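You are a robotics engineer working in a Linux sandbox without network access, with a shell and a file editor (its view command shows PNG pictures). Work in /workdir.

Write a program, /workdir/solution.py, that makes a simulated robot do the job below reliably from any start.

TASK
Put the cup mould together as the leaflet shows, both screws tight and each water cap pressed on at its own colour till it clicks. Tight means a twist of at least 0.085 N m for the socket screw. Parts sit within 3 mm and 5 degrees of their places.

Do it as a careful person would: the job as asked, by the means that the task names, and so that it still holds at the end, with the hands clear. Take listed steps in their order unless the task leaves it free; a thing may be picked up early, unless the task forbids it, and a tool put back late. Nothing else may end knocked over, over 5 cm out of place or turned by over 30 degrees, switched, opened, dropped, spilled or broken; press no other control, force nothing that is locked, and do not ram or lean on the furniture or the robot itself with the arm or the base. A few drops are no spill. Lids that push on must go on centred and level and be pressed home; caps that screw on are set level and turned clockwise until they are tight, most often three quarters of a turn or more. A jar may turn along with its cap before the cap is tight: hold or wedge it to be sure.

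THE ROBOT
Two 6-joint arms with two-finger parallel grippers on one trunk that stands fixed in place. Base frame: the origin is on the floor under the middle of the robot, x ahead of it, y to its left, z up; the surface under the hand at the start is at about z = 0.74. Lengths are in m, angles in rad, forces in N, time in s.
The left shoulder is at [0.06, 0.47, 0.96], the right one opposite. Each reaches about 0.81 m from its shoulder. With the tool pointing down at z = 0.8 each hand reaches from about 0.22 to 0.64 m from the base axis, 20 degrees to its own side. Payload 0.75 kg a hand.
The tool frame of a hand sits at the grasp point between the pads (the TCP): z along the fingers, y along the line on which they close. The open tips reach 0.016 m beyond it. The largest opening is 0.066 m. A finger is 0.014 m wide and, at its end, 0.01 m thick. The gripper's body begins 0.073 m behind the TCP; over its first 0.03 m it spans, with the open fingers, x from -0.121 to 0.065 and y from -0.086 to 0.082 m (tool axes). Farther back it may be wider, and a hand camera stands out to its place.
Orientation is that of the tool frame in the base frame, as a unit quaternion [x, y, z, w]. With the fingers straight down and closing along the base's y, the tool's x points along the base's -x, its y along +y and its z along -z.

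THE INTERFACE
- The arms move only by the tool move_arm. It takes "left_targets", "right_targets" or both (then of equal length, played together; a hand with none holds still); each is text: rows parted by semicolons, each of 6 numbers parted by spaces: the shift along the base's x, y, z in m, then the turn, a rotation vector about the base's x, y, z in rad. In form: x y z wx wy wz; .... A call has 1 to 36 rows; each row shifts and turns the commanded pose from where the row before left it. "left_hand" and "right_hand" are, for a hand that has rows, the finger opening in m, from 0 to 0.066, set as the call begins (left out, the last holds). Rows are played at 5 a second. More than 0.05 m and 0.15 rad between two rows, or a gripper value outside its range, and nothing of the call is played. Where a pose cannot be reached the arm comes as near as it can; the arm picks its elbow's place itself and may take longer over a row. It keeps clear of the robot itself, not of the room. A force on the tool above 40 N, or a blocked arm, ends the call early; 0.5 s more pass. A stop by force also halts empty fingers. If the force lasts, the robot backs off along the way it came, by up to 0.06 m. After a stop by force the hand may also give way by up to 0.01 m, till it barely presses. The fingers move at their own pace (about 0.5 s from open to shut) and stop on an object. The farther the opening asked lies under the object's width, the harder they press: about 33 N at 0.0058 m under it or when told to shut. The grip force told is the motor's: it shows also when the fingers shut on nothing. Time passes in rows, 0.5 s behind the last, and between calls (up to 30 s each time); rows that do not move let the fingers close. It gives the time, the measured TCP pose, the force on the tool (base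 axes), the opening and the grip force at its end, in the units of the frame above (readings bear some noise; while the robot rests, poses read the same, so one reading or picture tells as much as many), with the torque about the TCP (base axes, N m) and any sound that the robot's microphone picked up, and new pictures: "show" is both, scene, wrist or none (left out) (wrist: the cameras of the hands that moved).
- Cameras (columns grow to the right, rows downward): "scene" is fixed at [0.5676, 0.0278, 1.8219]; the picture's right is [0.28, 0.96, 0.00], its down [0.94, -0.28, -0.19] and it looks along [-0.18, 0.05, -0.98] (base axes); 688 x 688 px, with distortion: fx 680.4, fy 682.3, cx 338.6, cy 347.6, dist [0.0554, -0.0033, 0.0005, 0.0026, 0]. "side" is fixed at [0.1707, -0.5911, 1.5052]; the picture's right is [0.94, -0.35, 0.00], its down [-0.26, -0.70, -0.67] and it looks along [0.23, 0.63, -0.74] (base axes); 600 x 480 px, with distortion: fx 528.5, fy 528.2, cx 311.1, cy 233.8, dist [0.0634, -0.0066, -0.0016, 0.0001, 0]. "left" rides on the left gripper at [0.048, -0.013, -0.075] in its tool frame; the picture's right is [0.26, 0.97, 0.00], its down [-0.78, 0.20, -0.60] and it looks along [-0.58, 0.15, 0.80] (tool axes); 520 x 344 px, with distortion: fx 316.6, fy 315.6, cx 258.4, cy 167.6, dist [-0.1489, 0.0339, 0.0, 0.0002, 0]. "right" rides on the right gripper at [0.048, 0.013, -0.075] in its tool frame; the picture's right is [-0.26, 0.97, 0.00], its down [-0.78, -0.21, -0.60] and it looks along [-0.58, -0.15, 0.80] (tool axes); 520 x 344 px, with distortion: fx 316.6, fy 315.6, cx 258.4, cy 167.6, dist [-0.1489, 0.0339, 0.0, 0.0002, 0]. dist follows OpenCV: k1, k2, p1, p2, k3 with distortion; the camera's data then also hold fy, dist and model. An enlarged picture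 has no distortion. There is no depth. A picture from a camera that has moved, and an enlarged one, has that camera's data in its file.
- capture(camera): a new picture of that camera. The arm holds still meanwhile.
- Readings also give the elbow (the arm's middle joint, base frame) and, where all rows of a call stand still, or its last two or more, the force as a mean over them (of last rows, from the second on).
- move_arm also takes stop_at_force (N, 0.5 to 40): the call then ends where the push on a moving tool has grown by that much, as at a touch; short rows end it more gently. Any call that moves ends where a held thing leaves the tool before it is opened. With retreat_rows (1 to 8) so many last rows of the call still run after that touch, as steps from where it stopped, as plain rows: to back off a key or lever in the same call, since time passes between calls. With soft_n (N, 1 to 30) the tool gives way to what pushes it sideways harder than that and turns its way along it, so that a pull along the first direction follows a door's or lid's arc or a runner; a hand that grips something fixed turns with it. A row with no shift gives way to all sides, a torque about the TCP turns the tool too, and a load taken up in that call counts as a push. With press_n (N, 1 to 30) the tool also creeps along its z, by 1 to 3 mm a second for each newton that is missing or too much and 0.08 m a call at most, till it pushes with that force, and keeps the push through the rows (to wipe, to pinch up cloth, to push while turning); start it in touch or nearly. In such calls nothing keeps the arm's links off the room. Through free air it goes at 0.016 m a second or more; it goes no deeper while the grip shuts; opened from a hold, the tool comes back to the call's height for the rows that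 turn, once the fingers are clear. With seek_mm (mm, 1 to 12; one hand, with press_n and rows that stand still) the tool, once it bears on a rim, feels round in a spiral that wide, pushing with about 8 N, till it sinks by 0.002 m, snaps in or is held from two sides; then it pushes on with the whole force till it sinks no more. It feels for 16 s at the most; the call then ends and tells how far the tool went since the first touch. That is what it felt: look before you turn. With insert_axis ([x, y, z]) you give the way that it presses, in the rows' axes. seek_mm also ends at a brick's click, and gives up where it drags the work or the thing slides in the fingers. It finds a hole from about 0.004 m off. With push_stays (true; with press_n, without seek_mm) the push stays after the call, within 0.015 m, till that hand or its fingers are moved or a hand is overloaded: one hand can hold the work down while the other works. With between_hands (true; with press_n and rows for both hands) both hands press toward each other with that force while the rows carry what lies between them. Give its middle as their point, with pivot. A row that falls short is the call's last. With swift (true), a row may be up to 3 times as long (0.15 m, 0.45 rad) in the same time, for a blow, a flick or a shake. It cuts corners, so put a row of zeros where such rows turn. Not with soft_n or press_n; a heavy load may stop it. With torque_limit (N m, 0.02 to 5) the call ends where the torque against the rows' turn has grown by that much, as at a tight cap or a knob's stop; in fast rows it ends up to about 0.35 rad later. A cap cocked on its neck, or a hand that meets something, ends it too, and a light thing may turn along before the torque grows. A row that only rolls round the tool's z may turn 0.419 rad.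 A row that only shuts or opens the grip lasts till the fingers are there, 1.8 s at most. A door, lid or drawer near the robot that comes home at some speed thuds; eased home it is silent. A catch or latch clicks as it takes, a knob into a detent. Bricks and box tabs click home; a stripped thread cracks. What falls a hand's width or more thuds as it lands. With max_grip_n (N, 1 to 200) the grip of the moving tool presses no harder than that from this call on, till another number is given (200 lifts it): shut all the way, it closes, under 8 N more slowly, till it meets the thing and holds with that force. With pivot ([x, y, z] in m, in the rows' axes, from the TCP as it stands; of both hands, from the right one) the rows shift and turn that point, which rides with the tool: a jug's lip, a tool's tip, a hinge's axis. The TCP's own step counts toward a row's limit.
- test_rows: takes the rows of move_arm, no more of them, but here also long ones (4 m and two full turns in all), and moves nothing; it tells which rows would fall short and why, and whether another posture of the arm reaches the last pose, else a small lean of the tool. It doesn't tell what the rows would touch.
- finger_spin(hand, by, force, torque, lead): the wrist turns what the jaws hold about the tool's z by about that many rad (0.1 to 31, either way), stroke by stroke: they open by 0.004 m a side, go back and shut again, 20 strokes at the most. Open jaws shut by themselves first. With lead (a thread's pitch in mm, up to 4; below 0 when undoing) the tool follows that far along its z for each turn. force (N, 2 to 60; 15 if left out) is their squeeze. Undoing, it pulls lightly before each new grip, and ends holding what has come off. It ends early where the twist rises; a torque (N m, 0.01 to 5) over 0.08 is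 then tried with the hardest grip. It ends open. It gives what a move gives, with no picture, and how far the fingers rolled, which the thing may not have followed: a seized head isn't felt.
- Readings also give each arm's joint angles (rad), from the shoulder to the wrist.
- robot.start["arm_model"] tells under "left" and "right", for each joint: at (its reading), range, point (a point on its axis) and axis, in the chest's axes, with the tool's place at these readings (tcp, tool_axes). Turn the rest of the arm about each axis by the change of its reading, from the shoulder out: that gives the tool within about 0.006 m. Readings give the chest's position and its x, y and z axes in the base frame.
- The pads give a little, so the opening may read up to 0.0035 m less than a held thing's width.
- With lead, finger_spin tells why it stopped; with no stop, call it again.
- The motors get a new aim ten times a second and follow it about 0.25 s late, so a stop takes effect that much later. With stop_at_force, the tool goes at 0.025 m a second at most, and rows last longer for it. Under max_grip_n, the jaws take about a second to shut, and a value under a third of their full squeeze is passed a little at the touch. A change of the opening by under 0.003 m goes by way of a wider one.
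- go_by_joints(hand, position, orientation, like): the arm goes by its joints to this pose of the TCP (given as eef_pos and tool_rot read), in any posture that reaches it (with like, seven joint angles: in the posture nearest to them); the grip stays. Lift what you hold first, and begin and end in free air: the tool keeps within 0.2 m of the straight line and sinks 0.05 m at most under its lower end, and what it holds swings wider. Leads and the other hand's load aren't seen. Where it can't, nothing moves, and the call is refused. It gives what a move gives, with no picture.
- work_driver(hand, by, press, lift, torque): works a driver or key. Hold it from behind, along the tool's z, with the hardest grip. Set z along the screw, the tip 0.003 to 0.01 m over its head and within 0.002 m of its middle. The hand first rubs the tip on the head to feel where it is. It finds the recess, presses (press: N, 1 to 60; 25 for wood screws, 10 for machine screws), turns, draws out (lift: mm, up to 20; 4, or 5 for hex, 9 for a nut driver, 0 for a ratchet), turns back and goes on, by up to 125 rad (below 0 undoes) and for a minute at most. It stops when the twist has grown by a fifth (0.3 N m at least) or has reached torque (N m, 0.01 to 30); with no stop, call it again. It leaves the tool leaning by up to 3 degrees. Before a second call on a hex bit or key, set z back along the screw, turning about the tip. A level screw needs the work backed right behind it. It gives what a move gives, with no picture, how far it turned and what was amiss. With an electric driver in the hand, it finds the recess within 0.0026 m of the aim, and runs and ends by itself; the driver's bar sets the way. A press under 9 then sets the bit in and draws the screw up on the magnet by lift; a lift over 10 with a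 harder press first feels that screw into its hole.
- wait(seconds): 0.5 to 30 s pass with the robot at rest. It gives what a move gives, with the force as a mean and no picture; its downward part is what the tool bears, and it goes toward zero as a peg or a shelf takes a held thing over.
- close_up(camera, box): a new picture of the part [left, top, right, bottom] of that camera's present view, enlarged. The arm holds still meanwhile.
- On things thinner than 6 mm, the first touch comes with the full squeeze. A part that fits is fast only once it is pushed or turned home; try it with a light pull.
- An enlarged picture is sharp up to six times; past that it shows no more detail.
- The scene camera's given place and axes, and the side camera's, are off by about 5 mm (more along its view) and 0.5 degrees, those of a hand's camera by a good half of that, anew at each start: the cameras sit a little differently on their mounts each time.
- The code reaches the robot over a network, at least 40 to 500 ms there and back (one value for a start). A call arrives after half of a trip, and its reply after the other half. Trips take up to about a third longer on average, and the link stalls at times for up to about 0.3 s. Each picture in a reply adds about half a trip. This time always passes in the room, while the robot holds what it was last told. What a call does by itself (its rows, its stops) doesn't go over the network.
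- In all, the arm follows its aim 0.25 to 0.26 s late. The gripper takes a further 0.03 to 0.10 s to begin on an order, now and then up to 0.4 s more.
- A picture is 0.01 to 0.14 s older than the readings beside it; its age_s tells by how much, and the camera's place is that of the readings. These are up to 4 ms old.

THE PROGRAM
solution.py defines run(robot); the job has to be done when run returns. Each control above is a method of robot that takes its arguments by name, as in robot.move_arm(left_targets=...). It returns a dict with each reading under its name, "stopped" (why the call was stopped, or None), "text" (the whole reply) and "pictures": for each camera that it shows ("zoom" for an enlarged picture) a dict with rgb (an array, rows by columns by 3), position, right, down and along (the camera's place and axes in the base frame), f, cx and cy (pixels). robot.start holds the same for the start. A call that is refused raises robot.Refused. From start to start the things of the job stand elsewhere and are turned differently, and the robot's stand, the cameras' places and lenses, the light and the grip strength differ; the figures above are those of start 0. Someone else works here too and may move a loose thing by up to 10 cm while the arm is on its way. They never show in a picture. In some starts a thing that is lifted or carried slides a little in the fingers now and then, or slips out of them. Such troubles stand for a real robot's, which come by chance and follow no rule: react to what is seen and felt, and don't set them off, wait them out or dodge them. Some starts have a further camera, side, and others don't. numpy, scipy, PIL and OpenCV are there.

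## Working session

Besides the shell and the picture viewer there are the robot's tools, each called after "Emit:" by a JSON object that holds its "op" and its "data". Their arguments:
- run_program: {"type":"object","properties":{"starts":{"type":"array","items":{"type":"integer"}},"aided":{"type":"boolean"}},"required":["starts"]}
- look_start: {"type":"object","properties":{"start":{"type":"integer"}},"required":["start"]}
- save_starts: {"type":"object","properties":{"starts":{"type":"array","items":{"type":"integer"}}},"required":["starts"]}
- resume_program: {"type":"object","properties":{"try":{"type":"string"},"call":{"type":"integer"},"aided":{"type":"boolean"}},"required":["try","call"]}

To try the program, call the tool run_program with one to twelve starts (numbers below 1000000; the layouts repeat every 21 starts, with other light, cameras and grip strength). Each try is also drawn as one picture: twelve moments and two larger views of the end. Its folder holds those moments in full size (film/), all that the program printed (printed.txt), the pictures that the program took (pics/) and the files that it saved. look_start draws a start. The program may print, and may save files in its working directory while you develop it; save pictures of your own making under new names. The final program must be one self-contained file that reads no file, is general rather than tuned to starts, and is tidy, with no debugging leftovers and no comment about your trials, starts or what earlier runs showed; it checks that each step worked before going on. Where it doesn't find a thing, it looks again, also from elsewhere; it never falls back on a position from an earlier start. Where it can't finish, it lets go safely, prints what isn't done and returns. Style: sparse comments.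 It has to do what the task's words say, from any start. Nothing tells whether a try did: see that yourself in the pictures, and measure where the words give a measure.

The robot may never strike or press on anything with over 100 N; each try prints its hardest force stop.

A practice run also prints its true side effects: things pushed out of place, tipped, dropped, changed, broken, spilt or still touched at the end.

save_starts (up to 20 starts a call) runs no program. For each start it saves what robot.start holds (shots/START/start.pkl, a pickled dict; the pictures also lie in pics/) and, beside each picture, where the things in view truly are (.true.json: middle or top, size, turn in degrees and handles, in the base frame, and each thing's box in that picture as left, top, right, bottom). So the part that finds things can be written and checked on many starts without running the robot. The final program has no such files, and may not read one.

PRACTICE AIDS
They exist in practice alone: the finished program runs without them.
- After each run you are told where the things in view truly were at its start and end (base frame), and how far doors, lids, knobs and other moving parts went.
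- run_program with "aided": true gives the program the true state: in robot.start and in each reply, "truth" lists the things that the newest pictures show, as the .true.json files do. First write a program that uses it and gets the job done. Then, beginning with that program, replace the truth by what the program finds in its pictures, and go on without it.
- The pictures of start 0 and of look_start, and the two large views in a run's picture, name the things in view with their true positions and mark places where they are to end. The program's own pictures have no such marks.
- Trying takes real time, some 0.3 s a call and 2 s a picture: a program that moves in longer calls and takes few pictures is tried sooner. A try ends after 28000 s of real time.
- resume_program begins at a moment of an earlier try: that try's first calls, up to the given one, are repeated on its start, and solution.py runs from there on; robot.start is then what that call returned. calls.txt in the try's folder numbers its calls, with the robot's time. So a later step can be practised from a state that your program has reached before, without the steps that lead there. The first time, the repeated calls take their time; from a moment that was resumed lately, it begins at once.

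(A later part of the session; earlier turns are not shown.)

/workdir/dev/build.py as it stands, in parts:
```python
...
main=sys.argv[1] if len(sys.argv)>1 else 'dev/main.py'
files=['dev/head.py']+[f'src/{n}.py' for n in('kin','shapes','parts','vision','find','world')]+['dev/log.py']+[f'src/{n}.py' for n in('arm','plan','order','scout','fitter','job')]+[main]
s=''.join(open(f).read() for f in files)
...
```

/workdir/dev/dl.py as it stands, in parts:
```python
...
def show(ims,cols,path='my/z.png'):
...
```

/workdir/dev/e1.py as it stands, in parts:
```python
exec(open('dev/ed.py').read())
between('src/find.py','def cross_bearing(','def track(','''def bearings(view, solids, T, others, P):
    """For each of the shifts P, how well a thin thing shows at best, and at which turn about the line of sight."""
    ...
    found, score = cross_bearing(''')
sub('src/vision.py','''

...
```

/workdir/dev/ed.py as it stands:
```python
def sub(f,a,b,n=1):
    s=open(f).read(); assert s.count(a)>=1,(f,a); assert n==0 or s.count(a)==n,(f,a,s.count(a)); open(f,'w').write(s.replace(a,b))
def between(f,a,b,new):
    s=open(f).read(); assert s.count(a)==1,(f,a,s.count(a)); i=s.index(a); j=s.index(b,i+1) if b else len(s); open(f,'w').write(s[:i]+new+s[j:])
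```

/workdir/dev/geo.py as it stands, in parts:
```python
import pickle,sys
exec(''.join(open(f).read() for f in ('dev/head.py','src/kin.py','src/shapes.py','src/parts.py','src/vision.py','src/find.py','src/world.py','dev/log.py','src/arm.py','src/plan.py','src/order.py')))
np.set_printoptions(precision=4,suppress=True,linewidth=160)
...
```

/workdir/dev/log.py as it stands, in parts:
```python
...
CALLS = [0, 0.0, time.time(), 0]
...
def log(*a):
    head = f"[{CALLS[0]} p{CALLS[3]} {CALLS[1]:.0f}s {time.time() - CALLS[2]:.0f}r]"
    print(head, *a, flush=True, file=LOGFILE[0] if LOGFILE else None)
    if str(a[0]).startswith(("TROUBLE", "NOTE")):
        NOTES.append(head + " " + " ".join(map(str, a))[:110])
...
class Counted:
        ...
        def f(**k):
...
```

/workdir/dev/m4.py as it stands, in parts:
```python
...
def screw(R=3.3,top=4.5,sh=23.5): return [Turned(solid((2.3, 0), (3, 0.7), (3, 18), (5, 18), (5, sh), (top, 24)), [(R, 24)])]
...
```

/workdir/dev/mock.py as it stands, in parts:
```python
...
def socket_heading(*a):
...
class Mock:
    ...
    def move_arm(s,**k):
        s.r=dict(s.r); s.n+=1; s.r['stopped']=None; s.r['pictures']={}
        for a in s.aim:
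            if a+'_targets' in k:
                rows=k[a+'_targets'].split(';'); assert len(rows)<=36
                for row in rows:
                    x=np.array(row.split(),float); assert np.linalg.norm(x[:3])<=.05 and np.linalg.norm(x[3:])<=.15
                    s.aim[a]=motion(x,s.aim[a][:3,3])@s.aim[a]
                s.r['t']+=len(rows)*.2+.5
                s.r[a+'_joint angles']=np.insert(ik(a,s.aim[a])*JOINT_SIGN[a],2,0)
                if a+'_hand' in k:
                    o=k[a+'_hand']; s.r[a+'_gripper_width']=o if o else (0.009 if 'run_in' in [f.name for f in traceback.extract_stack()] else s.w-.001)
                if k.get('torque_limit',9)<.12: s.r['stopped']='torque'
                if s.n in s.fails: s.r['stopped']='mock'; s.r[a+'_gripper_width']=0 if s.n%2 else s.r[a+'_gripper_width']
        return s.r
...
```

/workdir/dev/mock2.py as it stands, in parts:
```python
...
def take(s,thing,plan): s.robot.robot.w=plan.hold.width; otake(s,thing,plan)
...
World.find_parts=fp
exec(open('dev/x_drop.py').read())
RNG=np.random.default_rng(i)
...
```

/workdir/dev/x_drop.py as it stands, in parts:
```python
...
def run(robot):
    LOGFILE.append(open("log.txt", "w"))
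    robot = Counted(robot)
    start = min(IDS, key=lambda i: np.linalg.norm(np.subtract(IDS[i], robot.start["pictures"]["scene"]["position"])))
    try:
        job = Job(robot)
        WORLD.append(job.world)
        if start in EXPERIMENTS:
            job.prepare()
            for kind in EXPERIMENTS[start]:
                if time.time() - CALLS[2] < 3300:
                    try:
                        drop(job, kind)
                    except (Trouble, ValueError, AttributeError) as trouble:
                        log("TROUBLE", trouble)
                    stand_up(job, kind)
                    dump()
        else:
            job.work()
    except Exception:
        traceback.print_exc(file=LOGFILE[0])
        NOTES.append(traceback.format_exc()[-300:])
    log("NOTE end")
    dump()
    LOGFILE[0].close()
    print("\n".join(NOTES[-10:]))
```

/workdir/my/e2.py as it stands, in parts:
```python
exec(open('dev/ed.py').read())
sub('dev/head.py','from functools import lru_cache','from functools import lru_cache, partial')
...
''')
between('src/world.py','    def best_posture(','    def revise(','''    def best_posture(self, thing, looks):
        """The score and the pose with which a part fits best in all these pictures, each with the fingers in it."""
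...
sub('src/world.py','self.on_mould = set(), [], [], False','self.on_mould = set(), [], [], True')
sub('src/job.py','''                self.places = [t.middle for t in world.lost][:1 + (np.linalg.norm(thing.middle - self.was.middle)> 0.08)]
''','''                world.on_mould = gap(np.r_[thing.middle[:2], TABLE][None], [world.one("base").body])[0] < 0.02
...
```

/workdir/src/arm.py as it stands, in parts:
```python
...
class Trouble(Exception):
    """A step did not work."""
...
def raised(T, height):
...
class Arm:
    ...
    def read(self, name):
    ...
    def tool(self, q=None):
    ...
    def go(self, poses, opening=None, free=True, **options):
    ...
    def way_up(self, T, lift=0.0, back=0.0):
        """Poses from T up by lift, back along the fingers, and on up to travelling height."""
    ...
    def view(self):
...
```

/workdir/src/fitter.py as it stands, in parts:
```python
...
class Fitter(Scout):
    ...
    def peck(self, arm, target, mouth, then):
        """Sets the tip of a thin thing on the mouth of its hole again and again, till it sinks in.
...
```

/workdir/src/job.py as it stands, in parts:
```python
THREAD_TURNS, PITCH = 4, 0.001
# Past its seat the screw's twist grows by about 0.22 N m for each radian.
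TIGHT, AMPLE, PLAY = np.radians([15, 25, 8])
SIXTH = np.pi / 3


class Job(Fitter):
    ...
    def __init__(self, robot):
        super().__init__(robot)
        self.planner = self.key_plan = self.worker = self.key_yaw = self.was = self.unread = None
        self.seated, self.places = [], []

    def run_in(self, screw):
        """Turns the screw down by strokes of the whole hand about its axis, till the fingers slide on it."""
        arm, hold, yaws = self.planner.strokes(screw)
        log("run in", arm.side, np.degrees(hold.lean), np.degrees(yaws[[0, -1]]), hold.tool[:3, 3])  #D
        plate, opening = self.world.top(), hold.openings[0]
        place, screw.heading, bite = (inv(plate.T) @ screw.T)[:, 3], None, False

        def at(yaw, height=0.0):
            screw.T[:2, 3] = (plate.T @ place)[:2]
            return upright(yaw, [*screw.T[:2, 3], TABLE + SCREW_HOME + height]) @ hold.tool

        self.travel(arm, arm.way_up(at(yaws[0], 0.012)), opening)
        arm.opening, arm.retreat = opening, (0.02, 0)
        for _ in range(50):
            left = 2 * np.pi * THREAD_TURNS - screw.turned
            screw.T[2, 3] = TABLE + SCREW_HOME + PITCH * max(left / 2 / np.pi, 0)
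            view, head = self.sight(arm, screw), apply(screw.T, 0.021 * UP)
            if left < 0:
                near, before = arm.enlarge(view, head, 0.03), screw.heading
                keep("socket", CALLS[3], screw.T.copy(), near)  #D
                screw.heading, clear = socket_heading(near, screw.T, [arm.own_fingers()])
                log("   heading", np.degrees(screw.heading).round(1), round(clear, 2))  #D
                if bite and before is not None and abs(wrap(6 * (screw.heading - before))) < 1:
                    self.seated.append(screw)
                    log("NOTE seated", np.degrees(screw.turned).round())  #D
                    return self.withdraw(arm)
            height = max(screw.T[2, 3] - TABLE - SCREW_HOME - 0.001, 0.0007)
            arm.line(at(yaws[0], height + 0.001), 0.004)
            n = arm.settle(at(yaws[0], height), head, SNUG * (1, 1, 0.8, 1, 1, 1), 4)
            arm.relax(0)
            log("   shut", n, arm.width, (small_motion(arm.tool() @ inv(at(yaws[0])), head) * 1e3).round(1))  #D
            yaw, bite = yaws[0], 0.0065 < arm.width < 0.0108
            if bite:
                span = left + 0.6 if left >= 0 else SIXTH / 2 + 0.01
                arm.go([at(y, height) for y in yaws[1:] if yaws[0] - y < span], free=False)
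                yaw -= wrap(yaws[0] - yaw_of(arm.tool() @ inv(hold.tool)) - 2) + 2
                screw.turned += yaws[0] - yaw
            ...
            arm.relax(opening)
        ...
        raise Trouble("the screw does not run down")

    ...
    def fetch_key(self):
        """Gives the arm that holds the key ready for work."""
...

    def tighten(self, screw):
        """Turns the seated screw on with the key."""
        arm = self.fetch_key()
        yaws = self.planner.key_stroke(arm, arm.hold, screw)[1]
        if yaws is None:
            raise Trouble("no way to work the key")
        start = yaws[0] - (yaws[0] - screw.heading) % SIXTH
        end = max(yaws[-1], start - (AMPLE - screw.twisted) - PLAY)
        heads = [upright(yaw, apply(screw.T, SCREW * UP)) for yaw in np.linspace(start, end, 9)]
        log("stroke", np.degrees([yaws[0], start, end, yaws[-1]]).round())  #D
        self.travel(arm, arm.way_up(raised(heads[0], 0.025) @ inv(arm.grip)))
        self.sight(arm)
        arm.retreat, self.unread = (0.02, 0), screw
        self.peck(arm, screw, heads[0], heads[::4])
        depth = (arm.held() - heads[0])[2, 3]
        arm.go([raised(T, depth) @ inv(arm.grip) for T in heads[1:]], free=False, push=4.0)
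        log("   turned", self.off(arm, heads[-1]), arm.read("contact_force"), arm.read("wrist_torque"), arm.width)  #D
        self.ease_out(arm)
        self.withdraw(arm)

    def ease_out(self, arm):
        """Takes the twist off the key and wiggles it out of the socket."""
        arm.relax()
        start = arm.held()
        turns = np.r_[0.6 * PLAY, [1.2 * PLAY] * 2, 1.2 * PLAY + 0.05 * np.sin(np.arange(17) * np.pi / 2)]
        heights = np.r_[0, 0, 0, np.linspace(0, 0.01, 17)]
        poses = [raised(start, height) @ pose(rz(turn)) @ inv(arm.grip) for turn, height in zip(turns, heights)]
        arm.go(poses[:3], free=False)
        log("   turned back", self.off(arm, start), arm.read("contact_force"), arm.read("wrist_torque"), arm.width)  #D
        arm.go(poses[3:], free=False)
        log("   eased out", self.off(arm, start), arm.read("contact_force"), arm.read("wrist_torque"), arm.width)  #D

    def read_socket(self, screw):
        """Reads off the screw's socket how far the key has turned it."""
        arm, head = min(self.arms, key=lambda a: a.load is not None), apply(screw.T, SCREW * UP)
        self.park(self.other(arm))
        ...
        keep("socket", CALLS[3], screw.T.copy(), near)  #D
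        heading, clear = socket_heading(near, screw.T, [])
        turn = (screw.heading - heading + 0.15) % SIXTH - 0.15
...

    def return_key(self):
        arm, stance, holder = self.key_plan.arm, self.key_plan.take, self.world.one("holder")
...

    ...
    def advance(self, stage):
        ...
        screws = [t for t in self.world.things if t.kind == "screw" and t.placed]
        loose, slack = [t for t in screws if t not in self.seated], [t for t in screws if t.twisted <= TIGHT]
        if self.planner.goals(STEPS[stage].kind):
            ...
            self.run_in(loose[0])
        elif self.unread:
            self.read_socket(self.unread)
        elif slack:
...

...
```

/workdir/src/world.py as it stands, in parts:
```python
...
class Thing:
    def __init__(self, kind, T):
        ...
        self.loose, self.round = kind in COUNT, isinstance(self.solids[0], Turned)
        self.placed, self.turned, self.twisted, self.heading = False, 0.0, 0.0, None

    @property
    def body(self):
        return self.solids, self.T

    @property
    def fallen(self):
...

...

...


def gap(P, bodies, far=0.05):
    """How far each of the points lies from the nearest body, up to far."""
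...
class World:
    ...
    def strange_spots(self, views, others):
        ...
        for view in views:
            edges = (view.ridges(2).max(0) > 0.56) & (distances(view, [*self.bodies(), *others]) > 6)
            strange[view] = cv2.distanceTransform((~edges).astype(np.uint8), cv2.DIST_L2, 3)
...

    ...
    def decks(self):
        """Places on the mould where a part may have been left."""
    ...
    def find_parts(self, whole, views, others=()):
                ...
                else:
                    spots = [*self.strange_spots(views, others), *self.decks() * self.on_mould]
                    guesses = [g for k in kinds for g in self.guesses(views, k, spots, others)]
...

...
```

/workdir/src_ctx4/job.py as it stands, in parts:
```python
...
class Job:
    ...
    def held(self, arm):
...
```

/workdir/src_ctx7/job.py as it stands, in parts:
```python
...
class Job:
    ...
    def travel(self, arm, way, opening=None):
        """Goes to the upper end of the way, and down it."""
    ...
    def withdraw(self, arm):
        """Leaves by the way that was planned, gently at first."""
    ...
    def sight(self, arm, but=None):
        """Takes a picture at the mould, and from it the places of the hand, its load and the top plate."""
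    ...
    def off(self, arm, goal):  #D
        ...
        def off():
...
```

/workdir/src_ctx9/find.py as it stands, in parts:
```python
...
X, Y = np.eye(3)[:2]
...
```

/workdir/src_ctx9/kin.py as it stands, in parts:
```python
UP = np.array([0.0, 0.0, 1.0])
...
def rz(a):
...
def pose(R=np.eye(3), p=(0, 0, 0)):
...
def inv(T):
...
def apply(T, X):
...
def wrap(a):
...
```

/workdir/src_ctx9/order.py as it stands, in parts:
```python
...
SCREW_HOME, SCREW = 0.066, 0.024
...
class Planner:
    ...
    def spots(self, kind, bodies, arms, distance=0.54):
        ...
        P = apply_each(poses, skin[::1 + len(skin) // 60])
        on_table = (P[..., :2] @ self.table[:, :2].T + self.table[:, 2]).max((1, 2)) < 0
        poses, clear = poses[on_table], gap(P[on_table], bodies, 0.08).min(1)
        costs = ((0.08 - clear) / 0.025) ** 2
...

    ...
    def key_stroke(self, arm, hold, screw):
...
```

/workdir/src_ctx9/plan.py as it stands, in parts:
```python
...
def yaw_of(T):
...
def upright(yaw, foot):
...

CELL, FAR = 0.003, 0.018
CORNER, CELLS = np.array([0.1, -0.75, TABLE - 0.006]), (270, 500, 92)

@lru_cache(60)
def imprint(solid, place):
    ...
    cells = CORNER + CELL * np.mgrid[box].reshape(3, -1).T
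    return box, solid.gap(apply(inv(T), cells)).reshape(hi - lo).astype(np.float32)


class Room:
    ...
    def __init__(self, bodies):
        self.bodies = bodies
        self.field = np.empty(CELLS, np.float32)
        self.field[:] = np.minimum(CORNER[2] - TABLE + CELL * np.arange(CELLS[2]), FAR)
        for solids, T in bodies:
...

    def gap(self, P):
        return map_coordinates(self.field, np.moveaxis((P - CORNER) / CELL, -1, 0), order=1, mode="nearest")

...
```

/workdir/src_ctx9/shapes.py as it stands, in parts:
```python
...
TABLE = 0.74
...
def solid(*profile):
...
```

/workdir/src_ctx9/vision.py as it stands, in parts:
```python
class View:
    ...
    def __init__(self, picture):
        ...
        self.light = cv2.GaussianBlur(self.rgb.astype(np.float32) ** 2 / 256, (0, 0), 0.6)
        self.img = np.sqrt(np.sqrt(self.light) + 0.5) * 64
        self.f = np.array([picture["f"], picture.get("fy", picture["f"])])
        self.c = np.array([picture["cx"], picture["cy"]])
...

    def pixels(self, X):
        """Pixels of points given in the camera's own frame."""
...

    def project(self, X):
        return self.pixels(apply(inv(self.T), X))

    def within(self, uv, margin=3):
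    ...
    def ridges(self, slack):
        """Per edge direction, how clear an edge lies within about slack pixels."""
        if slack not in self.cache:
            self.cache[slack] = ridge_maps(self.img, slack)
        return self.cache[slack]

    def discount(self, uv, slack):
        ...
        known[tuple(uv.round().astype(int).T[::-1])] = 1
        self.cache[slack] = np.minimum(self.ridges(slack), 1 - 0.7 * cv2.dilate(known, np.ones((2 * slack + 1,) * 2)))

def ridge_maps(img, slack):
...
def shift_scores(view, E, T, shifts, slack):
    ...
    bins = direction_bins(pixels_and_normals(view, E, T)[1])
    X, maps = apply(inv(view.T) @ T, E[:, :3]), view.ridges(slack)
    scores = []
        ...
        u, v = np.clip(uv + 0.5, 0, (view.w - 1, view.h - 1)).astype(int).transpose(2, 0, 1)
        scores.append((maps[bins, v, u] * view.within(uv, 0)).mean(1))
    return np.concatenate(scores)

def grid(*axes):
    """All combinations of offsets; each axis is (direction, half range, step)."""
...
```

```bash
cd /workdir; export OMP_NUM_THREADS=1 OPENBLAS_NUM_THREADS=1; /usr/bin/time -f "%M kB %e s" python3 dev/s6.py 13 2>&1 | tail -3 | cut -c1-200; cat > my/e3.py <<'EOF'
exec(open('dev/ed.py').read())
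sub('src/vision.py','''        self.img = np.sqrt(np.sqrt(self.light) + 0.5) * 64
''','')
sub('src/vision.py','''    def pixels(self, X):''','''    @property
    def img(self):
        return np.sqrt(np.sqrt(self.light) + 0.5) * 64

    def pixels(self, X):''')
sub('src/vision.py','''        """Per edge direction, how clear an edge lies within about slack pixels."""
        if slack not in self.cache:
            self.cache[slack] = ridge_maps(self.img, slack)
        return self.cache[slack]
''','''        """Per edge direction, how clear an edge lies within about slack pixels, from 0 to 255."""
        if slack not in self.cache:
            self.cache[slack] = (255 * ridge_maps(self.img, slack) + 0.5).astype(np.uint8)
        return self.cache[slack]

    def edges(self):
        return self.ridges(2).max(0) / np.float32(255)
''')
sub('src/vision.py','1 - 0.7 * cv2.dilate(','255 - 178 * cv2.dilate(')
sub('src/vision.py','''        scores.append((maps[bins, v, u] * view.within(uv, 0)).mean(1))''','''        scores.append((maps[bins, v, u] * view.within(uv, 0)).sum(1) / (255 * len(E)))''')
sub('src/find.py','view.ridges(2).max(0)','view.edges()')
sub('src/world.py','view.ridges(2).max(0)','view.edges()')
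sub('src/world.py','*self.decks() * self.on_mould]','*(self.decks() if self.on_mould else ())]')
sub('src/plan.py','CELL, FAR = 0.003, 0.018','CELL, FAR, UNIT = 0.003, 0.018, 0.00015')
sub('src/plan.py','''    return box, solid.gap(apply(inv(T), cells)).reshape(hi - lo).astype(np.float32)''','''    return box, in_units(solid.gap(apply(inv(T), cells)).reshape(hi - lo))''')
sub('src/plan.py','''@lru_cache(60)''','''def in_units(gaps):
    return (np.clip(gaps, -FAR, FAR) / UNIT).round().astype(np.int8)


@lru_cache(60)''')
sub('src/plan.py','''np.empty(CELLS, np.float32)
        self.field[:] = np.minimum(CORNER[2] - TABLE + CELL * np.arange(CELLS[2]), FAR)''','''np.empty(CELLS, np.int8)
        self.field[:] = in_units(CORNER[2] - TABLE + CELL * np.arange(CELLS[2]))''')
sub('src/plan.py','''        return map_coordinates(self.field, np.moveaxis((P - CORNER) / CELL, -1, 0), order=1, mode="nearest")''','''        return UNIT * map_coordinates(self.field, np.moveaxis((P - CORNER) / CELL, -1, 0), float, order=1, mode="nearest")''')
# key by torque
sub('src/job.py','''# Past its seat the screw's twist grows by about 0.22 N m for each radian.
TIGHT, AMPLE, PLAY = np.radians([15, 25, 8])
SIXTH = np.pi / 3
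''','''# The twist is reckoned from the motors, so it must read well over the 0.085 N m that are asked for.
TIGHT, AMPLE = 0.2, 0.27
SIXTH, PLAY = np.radians([60, 8])
''')
between('src/job.py','    def tighten(self','    def ease_out(','''    def tighten(self, screw):
        """Turns the seated screw on with the key, a little at a time, till the twist has risen or the stroke ends."""
        def twist():
            shaft = (arm.held() - arm.tool())[:3, 3] * (1, 1, 0)
            return (arm.read("wrist_torque") - np.cross(shaft, arm.read("contact_force")))[2]

        arm = self.fetch_key()
        yaws = self.planner.key_stroke(arm, arm.hold, screw)[1]
        if yaws is None:
            raise Trouble("no way to work the key")
        start = yaws[0] - (yaws[0] - screw.heading) % SIXTH
        heads = [upright(yaw, apply(screw.T, SCREW * UP)) for yaw in np.arange(start, yaws[-1] - 0.01, -PLAY / 2)]
        log("stroke", np.degrees([yaws[0], start, yaws[-1]]).round())  #D
        self.travel(arm, arm.way_up(raised(heads[0], 0.025) @ inv(arm.grip)))
        arm.go([raised(heads[0], 0.025) @ pose(rz(turn)) @ inv(arm.grip) for turn in (PLAY / 2, PLAY, PLAY, PLAY / 2, 0)])
        idle = twist()
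        log("   idle", round(idle, 3), arm.read("wrist_torque"))  #D
        self.sight(arm)
        arm.retreat = (0.02, 0)
        self.peck(arm, screw, heads[0], heads[::5] + heads[-1:])
        depth, self.unread = (arm.held() - heads[0])[2, 3], screw
        for head in heads[2:]:
            arm.go([raised(head, depth) @ inv(arm.grip)], free=False, push=4.0)
            screw.twist = twist() - idle
            log("   turned", round(screw.twist, 3), self.off(arm, head), arm.read("contact_force"), arm.read("wrist_torque"), arm.width)  #D
            if screw.twist > AMPLE or wrap(yaw_of(arm.held()) - yaw_of(head)) > 0.045:
                break
        log("NOTE twist", round(screw.twist, 2), np.degrees(start - yaw_of(head)).round())  #D
        self.ease_out(arm)
        self.withdraw(arm)

''')
sub('src/job.py','''        """Reads off the screw's socket how far the key has turned it."""''','''        """Reads the heading of the screw's socket, for the next stroke of the key."""''')
between('src/job.py','        heading, clear = socket_heading(near, screw.T, [])','    def return_key(','''        screw.heading, self.unread = socket_heading(near, screw.T, [])[0], None
        log("NOTE heading", np.degrees(screw.heading).round(1))  #D

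''')
sub('src/job.py','if t.twisted <= TIGHT]','if t.twist < TIGHT]')
sub('src/job.py','''        elif self.unread:
''','''        elif self.unread in slack:
''')
sub('src/world.py','self.turned, self.twisted, self.heading','self.turned, self.twist, self.heading')
sub('src/job.py','''                if bite and before is not None''','''                if firm and before is not None''')
sub('src/job.py','''place, screw.heading, bite =''','''place, screw.heading, firm =''')
sub('src/job.py','''            if bite:
                span''','''            firm = bite and (arm.tool() - at(yaw, height))[2, 3] < 0.0016
            if bite:
                span''')
sub('src/job.py','SNUG * (1, 1, 0.8, 1, 1, 1), 4)','SNUG * (1, 1, 0.8, 1, 1, 1), 4 if left > 0 else 7)')
sub('dev/mock.py',"                if k.get('torque_limit',9)<.12: s.r['stopped']='torque'\n","                st=[f.name for f in traceback.extract_stack()]; s.tq=getattr(s,'tq',0)+0.03 if st[-6:-5]==['tighten'] or st[-5:-4]==['tighten'] else 0; s.r[a+'_wrist_torque']=[0,0,s.tq]\n")
EOF
python3 my/e3.py; /usr/bin/time -f "%M kB %e s" python3 dev/s6.py 13 2>&1 | tail -3 | cut -c1-200;  /usr/bin/time -f "%M kB %e s" python3 dev/mock.py 5 2>&1 | tail -14
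```

```text
bash: line 124: /usr/bin/time: No such file or directory
bash: line 220: /usr/bin/time: No such file or directory
bash: line 220: /usr/bin/time: No such file or directory
```

```bash
cd /workdir; export OMP_NUM_THREADS=1 OPENBLAS_NUM_THREADS=1; cat > dev/T <<'EOF'
#!/usr/bin/env python3
import sys,subprocess,resource,time
t=time.time(); subprocess.run(sys.argv[1:]); print(resource.getrusage(resource.RUSAGE_CHILDREN).ru_maxrss//1024,'MB',round(time.time()-t),'s')
EOF
chmod +x dev/T; (dev/T python3 dev/s6.py 13 2>&1 | tail -3 | cut -c1-200) & dev/T python3 dev/mock.py 5 2>&1 | tail -14; wait; dev/T python3 -c "exec(open('dev/geo.py').read())"
```

```text
13 56 s [] [199, 162] [(0.57, 'red cap'), (0.6, 'pillar'), (0.63, 'core'), (0.65, 'pillar'), (0.7, 'blue cap')]
  new screw [0.6695 0.1564 0.74  ]
279 MB 60 s
Still running in the background as job /tmp/bash_jobs.1000/9afb71dd153e (pid 21041).
```

```bash
cd /workdir; kill -- -$(cat /tmp/bash_jobs.1000/9afb71dd153e/pid); grep "NOTE\|turned" my/mock.txt | tail -5 | cut -c1-200; export OMP_NUM_THREADS=1 OPENBLAS_NUM_THREADS=1; cat > my/e4.py <<'EOF'
exec(open('dev/ed.py').read())
sub('dev/mock.py',"if st[-6:-5]==['tighten'] or st[-5:-4]==['tighten'] else 0","if 'tighten' in st and not {'peck','travel','take'}&set(st) else 0")
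sub('src/job.py','''        arm = self.fetch_key()
        yaws = self.planner.key_stroke(arm, arm.hold, screw)[1]
        if yaws is None:
            raise Trouble("no way to work the key")
''','''        arm = self.fetch_key()
        yaws = self.planner.key_stroke(arm, arm.hold, screw)[1]
        self.strokes += 1
        if yaws is None or self.strokes > 24:
            raise Trouble("the key does not get the screw tight")
''')
sub('src/job.py','self.seated, self.places = [], []','self.seated, self.places, self.strokes = [], [], 0')
EOF
python3 my/e4.py; timeout 200 dev/T python3 dev/mock.py 5 2>&1 | tail -14
```

```text
[5541 p1244 12735s 598r]    turned 0.001 [ 0.01  0.   -3.07  0.    0.    0.  ] [-1.0, -0.2, -0.5] [0, 0, 0] 0.015
[5542 p1244 12737s 598r]    turned 0.001 [ 0.01  0.   -3.07  0.    0.    0.  ] [-1.0, -0.2, -0.5] [0, 0, 0] 0.015
[5543 p1244 12739s 598r]    turned 0.001 [ 0.01  0.   -3.07  0.    0.    0.  ] [-1.0, -0.2, -0.5] [0, 0, 0] 0.015
[5543 p1244 12739s 598r] NOTE twist 0.0 60.0
[5545 p1244 12741s 598r]    turned back [ 0.01  0.   -0.02  0.   -0.    9.6 ] [-1.0, -0.2, -0.5] [0, 0, 0] 0.015
[405 p122 695s 38r] NOTE pecks screw runner 1
[441 p135 769s 40r] NOTE pecks screw runner 1
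[516 p148 949s 42r] NOTE seated 1470.0
[591 p161 1121s 43r] NOTE seated 1500.0
[637 p177 1226s 46r] NOTE pecks key screw 1
[647 p177 1246s 47r] NOTE twist 0.27 44.0
[673 p186 1310s 48r] NOTE pecks key screw 1
[683 p186 1330s 48r] NOTE twist 0.27 44.0
[726 p199 1413s 51r] NOTE pecks key holder 1
[847, 1619.100000000003, 1797885813.1698403, 234]
378 MB 55 s
```

```bash
cd /workdir; export OMP_NUM_THREADS=1 OPENBLAS_NUM_THREADS=1; python3 - <<'EOF'
exec(open('dev/ed.py').read())
sub('src/order.py','on_table = (P[..., :2] @ self.table[:, :2].T + self.table[:, 2]).max((1, 2)) < 0\n        poses, clear = poses[on_table], gap(P[on_table], bodies, 0.08).min(1)','inside = np.all([(P[..., :2] @ side[:2]).max(1) < -side[2] for side in self.table], 0)\n        poses, clear = poses[inside], gap(P[inside], bodies, 0.08).min(1)')
sub('dev/log.py','> 4500','> 5400')
sub('dev/log.py','''{time.time() - CALLS[2]:.0f}r]"''','''{time.time() - CALLS[2]:.0f}r {time.process_time():.0f}c]"''')
sub('dev/x_drop.py','log("NOTE end")','import resource; log("NOTE end", resource.getrusage(resource.RUSAGE_SELF).ru_maxrss // 1024)')
EOF
python3 -m cProfile -s tottime dev/s6.py 13 2>&1 | head -24 | cut -c1-150; timeout 200 dev/T python3 dev/mock2.py 0 2>&1 | tail -4; python3 dev/build.py dev/x_drop.py
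```

```text
13 30 s [] [199, 162] [(0.57, 'red cap'), (0.6, 'pillar'), (0.63, 'core'), (0.65, 'pillar'), (0.7, 'blue cap')]
  new screw [0.6695 0.1564 0.74  ]
         4414467 function calls (4399615 primitive calls) in 31.173 seconds

   Ordered by: internal time

   ncalls  tottime  percall  cumtime  percall filename:lineno(function)
    41396    6.824    0.000    6.835    0.000 <string>:358(pixels)
        3    4.252    1.417    4.329    1.443 <string>:546(best_places)
    75255    2.404    0.000    2.404    0.000 {method 'reduce' of 'numpy.ufunc' objects}
     1951    2.287    0.001   12.292    0.006 <string>:466(shift_scores)
    49844    1.425    0.000    1.977    0.000 _index_tricks_impl.py:344(__getitem__)
       20    1.099    0.055    2.182    0.109 <string>:394(ridge_maps)
    10949    0.729    0.000    0.729    0.000 _methods.py:98(_clip)
     5329    0.650    0.000    1.906    0.000 <string>:370(within)
    67420    0.620    0.000    0.638    0.000 <string>:52(apply)
      224    0.585    0.003    0.585    0.003 {distanceTransform}
    51239    0.500    0.000    0.998    0.000 <string>:48(inv)
     2258    0.453    0.000    0.500    0.000 <string>:179(hides)
     2232    0.446    0.000    3.450    0.002 <string>:146(curves)
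     2287    0.414    0.000    1.697    0.001 <string>:411(hidden)
    29118    0.407    0.000    0.407    0.000 {method 'astype' of 'numpy.ndarray' objects}
   372474    0.392    0.000    0.392    0.000 {built-in method numpy.array}
    15047    0.364    0.000    1.788    0.000 <string>:116(circle)
  File "<string>", line 65, in park
  File "<string>", line 54, in route
Trouble: no way for the right arm
252 MB 19 s
```

```bash
cd /workdir; export OMP_NUM_THREADS=1 OPENBLAS_NUM_THREADS=1; python3 - <<'EOF'
exec(open('dev/ed.py').read())
between('src/vision.py','    def pixels(self, X):','    def project(self','''    def columns_and_rows(self, x, y, z):
        """Where points given in the camera's own frame show."""
        z = np.maximum(z, 1e-4)
        x, y = x / z, y / z
        k1, k2, p1, p2, fx, fy, cx, cy = map(float, (*self.dist[:4], *self.f, *self.c))
        if k1:
            r2 = np.minimum(x * x + y * y, 2.0)
            scale = 1 + r2 * (k1 + k2 * r2) + 2 * p1 * y + 2 * p2 * x
            x, y = x * scale + p2 * r2, y * scale + p1 * r2
        return x * fx + cx, y * fy + cy

    def pixels(self, X):
        return np.stack(self.columns_and_rows(X[..., 0], X[..., 1], X[..., 2]), -1)

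''')
between('src/vision.py','    X, maps = apply(inv(view.T) @ T, E[:, :3]), view.ridges(slack)','def grid(','''    X, maps, scores = apply(inv(view.T) @ T, E[:, :3]).T.astype(np.float32), view.ridges(slack), []
    for part in np.array_split((shifts @ view.T[:3, :3]).astype(np.float32), 1 + len(shifts) * len(E) // 30000):
        u, v = view.columns_and_rows(*(X[k] + part[:, k, None] for k in range(3)))
        inside = (u > 0) & (u < view.w - 1) & (v > 0) & (v < view.h - 1)
        index = (bins * view.h + (v + 0.5).astype(np.int32)) * view.w + (u + 0.5).astype(np.int32)
        scores.append((maps.take(index, mode="clip") * inside).sum(1))
    return np.concatenate(scores) / (255 * len(E))


''')
sub('src/vision.py','self.cache[slack] = (255 * ridge_maps(self.img, slack) + 0.5).astype(np.uint8)','self.cache[slack] = (255 * ridge_maps(self.img, slack) + 0.5).astype(np.uint8)')
EOF
python3 dev/s6.py 13 2>&1 | head -24 | cut -c1-150; python3 dev/s12.py 0 2>&1 | tail -8 | cut -c1-200;  grep -B3 -A12 "barred" my/mock.txt | tail -42 | cut -c1-200; grep -n "def circle" -A14 src/shapes.py
```

```text
13 14 s [] [199, 162] [(0.57, 'red cap'), (0.6, 'pillar'), (0.63, 'core'), (0.65, 'pillar'), (0.7, 'blue cap')]
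  new screw [0.6695 0.1564 0.74  ]
0 1.4 s: 125 0.53 r1.4 z18.7(16.6) | 129 0.44 r2.3 z5.6(4.1) | 133 0.43 r4.1 z4.8(2.6) | 209 0.43 r5.0 z0.9(3.0) | 213 0.42 r5.5 z0.2(1.8) | 217 0.45 r6.2 z0.6(0.1) | 221 0.46 r6.4 z0.4(1.8) | 233 0.4
[187 p58 455s 16r 16c]    barred [ 0.88  0.48  0.93 -3.12  0.3 ] [-0.92  0.26  0.98  0.    0.  ] 0.96 1.28 0.05 0.012
[187 p58 455s 16r 16c]    barred [ 0.88  0.48  0.93 -3.12  0.3 ] [-0.92  0.26  0.98  0.    0.  ] 0.94 1.28 0.05 0.012
[187 p58 455s 16r 16c]    barred [ 0.88  0.48  0.93 -3.12  0.3 ] [-0.92  0.26  0.98  0.    0.  ] 0.89 1.19 0.05 0.012
[187 p58 455s 16r 17c]    barred [ 0.88  0.48  0.93 -3.12  0.3 ] [-0.92  0.26  0.98  0.    0.  ] 0.98 1.09 0.05 0.012
[187 p58 455s 16r 17c]    barred [ 0.88  0.48  0.93 -3.12  0.3 ] [-0.92  0.26  0.98  0.    0.  ] 0.91 1.18 0.05 0.012
[187 p58 455s 16r 17c]    barred [ 0.88  0.48  0.93 -3.12  0.3 ] [-0.92  0.26  0.98  0.    0.  ] 0.84 1.19 0.05 0.012
[187 p58 455s 16r 17c] TROUBLE no way for the right arm
[188 p58 456s 16r 17c]       TEXT 
[188 p58 456s 16r 17c]    barred [ 0.88  0.48  0.93 -3.12  0.3 ] [-0.92  0.26  0.98  0.    0.  ] 0.98 1.18 0.05 0.012
[188 p58 456s 16r 17c]    barred [ 0.88  0.48  0.93 -3.12  0.3 ] [-0.92  0.26  0.98  0.    0.  ] 0.96 1.28 0.05 0.012
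[188 p58 456s 16r 17c]    barred [ 0.88  0.48  0.93 -3.12  0.3 ] [-0.92  0.26  0.98  0.    0.  ] 0.94 1.28 0.05 0.012
[188 p58 456s 16r 17c]    barred [ 0.88  0.48  0.93 -3.12  0.3 ] [-0.92  0.26  0.98  0.    0.  ] 0.89 1.19 0.05 0.012
[188 p58 456s 16r 17c]    barred [ 0.88  0.48  0.93 -3.12  0.3 ] [-0.92  0.26  0.98  0.    0.  ] 0.98 1.09 0.05 0.012
[188 p58 456s 16r 17c]    barred [ 0.88  0.48  0.93 -3.12  0.3 ] [-0.92  0.26  0.98  0.    0.  ] 0.91 1.18 0.05 0.012
[188 p58 456s 16r 17c]    barred [ 0.88  0.48  0.93 -3.12  0.3 ] [-0.92  0.26  0.98  0.    0.  ] 0.84 1.19 0.05 0.012
[188 p58 456s 16r 17c] TROUBLE no way for the right arm
[189 p58 456s 16r 17c]       TEXT 
[189 p58 456s 17r 17c]    barred [ 0.88  0.48  0.93 -3.12  0.3 ] [-0.92  0.26  0.98  0.    0.  ] 0.98 1.18 0.05 0.012
[189 p58 456s 17r 17c]    barred [ 0.88  0.48  0.93 -3.12  0.3 ] [-0.92  0.26  0.98  0.    0.  ] 0.96 1.28 0.05 0.012
[189 p58 456s 17r 17c]    barred [ 0.88  0.48  0.93 -3.12  0.3 ] [-0.92  0.26  0.98  0.    0.  ] 0.94 1.28 0.05 0.012
[189 p58 456s 17r 17c]    barred [ 0.88  0.48  0.93 -3.12  0.3 ] [-0.92  0.26  0.98  0.    0.  ] 0.89 1.19 0.05 0.012
[189 p58 456s 17r 17c]    barred [ 0.88  0.48  0.93 -3.12  0.3 ] [-0.92  0.26  0.98  0.    0.  ] 0.98 1.09 0.05 0.012
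[189 p58 456s 17r 17c]    barred [ 0.88  0.48  0.93 -3.12  0.3 ] [-0.92  0.26  0.98  0.    0.  ] 0.91 1.18 0.05 0.012
[189 p58 456s 17r 17c]    barred [ 0.88  0.48  0.93 -3.12  0.3 ] [-0.92  0.26  0.98  0.    0.  ] 0.84 1.19 0.05 0.012
[189 p58 456s 17r 17c] TROUBLE no way for the right arm
[190 p58 457s 17r 17c]       TEXT 
[190 p58 457s 17r 18c]    barred [ 0.88  0.48  0.93 -3.12  0.3 ] [-0.92  0.26  0.98  0.    0.  ] 0.98 1.18 0.05 0.012
[190 p58 457s 17r 18c]    barred [ 0.88  0.48  0.93 -3.12  0.3 ] [-0.92  0.26  0.98  0.    0.  ] 0.96 1.28 0.05 0.012
[190 p58 457s 17r 18c]    barred [ 0.88  0.48  0.93 -3.12  0.3 ] [-0.92  0.26  0.98  0.    0.  ] 0.94 1.28 0.05 0.012
[190 p58 457s 17r 18c]    barred [ 0.88  0.48  0.93 -3.12  0.3 ] [-0.92  0.26  0.98  0.    0.  ] 0.89 1.19 0.05 0.012
[190 p58 457s 17r 18c]    barred [ 0.88  0.48  0.93 -3.12  0.3 ] [-0.92  0.26  0.98  0.    0.  ] 0.98 1.09 0.05 0.012
[190 p58 457s 17r 18c]    barred [ 0.88  0.48  0.93 -3.12  0.3 ] [-0.92  0.26  0.98  0.    0.  ] 0.91 1.18 0.05 0.012
[190 p58 457s 17r 18c]    barred [ 0.88  0.48  0.93 -3.12  0.3 ] [-0.92  0.26  0.98  0.    0.  ] 0.84 1.19 0.05 0.012
[190 p58 457s 17r 18c] TROUBLE no way for the right arm
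[191 p58 458s 17r 18c]       TEXT 
[191 p58 458s 18r 18c]    barred [ 0.88  0.48  0.93 -3.12  0.3 ] [-0.92  0.26  0.98  0.    0.  ] 0.98 1.18 0.05 0.012
[191 p58 458s 18r 18c]    barred [ 0.88  0.48  0.93 -3.12  0.3 ] [-0.92  0.26  0.98  0.    0.  ] 0.96 1.28 0.05 0.012
[191 p58 458s 18r 18c]    barred [ 0.88  0.48  0.93 -3.12  0.3 ] [-0.92  0.26  0.98  0.    0.  ] 0.94 1.28 0.05 0.012
[191 p58 458s 18r 19c]    barred [ 0.88  0.48  0.93 -3.12  0.3 ] [-0.92  0.26  0.98  0.    0.  ] 0.89 1.19 0.05 0.012
[191 p58 458s 18r 19c]    barred [ 0.88  0.48  0.93 -3.12  0.3 ] [-0.92  0.26  0.98  0.    0.  ] 0.98 1.09 0.05 0.012
[191 p58 458s 18r 19c]    barred [ 0.88  0.48  0.93 -3.12  0.3 ] [-0.92  0.26  0.98  0.    0.  ] 0.91 1.18 0.05 0.012
[191 p58 458s 18r 19c]    barred [ 0.88  0.48  0.93 -3.12  0.3 ] [-0.92  0.26  0.98  0.    0.  ] 0.84 1.19 0.05 0.012
7:def circle(r, z, step, centre=(0, 0)):
8-    a = np.linspace(0, 2 * np.pi, max(12, int(2 * np.pi * r / step)), endpoint=False)
9-    c, s = np.cos(a), np.sin(a)
10-    return np.c_[centre[0] + r * c, centre[1] + r * s, z + 0 * a, -s, c, 0 * a]
11-
12-
13-def segment(a, b, step):
14-    a, b = np.asarray(a, float), np.asarray(b, float)
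15-    length = np.linalg.norm(b - a)
16-    n = max(1, int(length / step))
17-    t = (np.arange(n) + 0.5)[:, None] / n
18-    return np.c_[a + t * (b - a), np.tile((b - a) / length, (n, 1))]
19-
20-
21-class Turned:
```

```bash
cd /workdir && ls && wc -l src/*.py dev/*.py | tail -40 && ls runs | tail -5
```

```text
dev
my
pics
runs
shots
solution.py
src
src_ctx4
src_ctx5
src_ctx6
src_ctx7
src_ctx8
src_ctx9
start0
    30 dev/l4.py
    50 dev/log.py
    10 dev/m1.py
    72 dev/m2.py
     9 dev/m3.py
    27 dev/m4.py
     9 dev/m5.py
     9 dev/m6.py
    17 dev/m7.py
    16 dev/main.py
    30 dev/meas.py
    72 dev/mock.py
    81 dev/mock2.py
    25 dev/p1.py
     9 dev/p2.py
    14 dev/p3.py
     7 dev/p4.py
    11 dev/plot.py
    14 dev/s1.py
     7 dev/s10.py
    15 dev/s11.py
    18 dev/s12.py
     6 dev/s2.py
    35 dev/s3.py
    14 dev/s4.py
     9 dev/s5.py
     9 dev/s6.py
    26 dev/s7.py
     8 dev/s8.py
    13 dev/s9.py
    12 dev/sheet.py
    22 dev/sn.py
    21 dev/top.py
    88 dev/x_drop.py
    30 dev/x_full.py
    74 dev/x_key1.py
    77 dev/x_nip.py
   104 dev/x_slip.py
    73 dev/x_tight.py
  4655 total
021_start3
021_start4
021_start5
021_start7
021_start8
```

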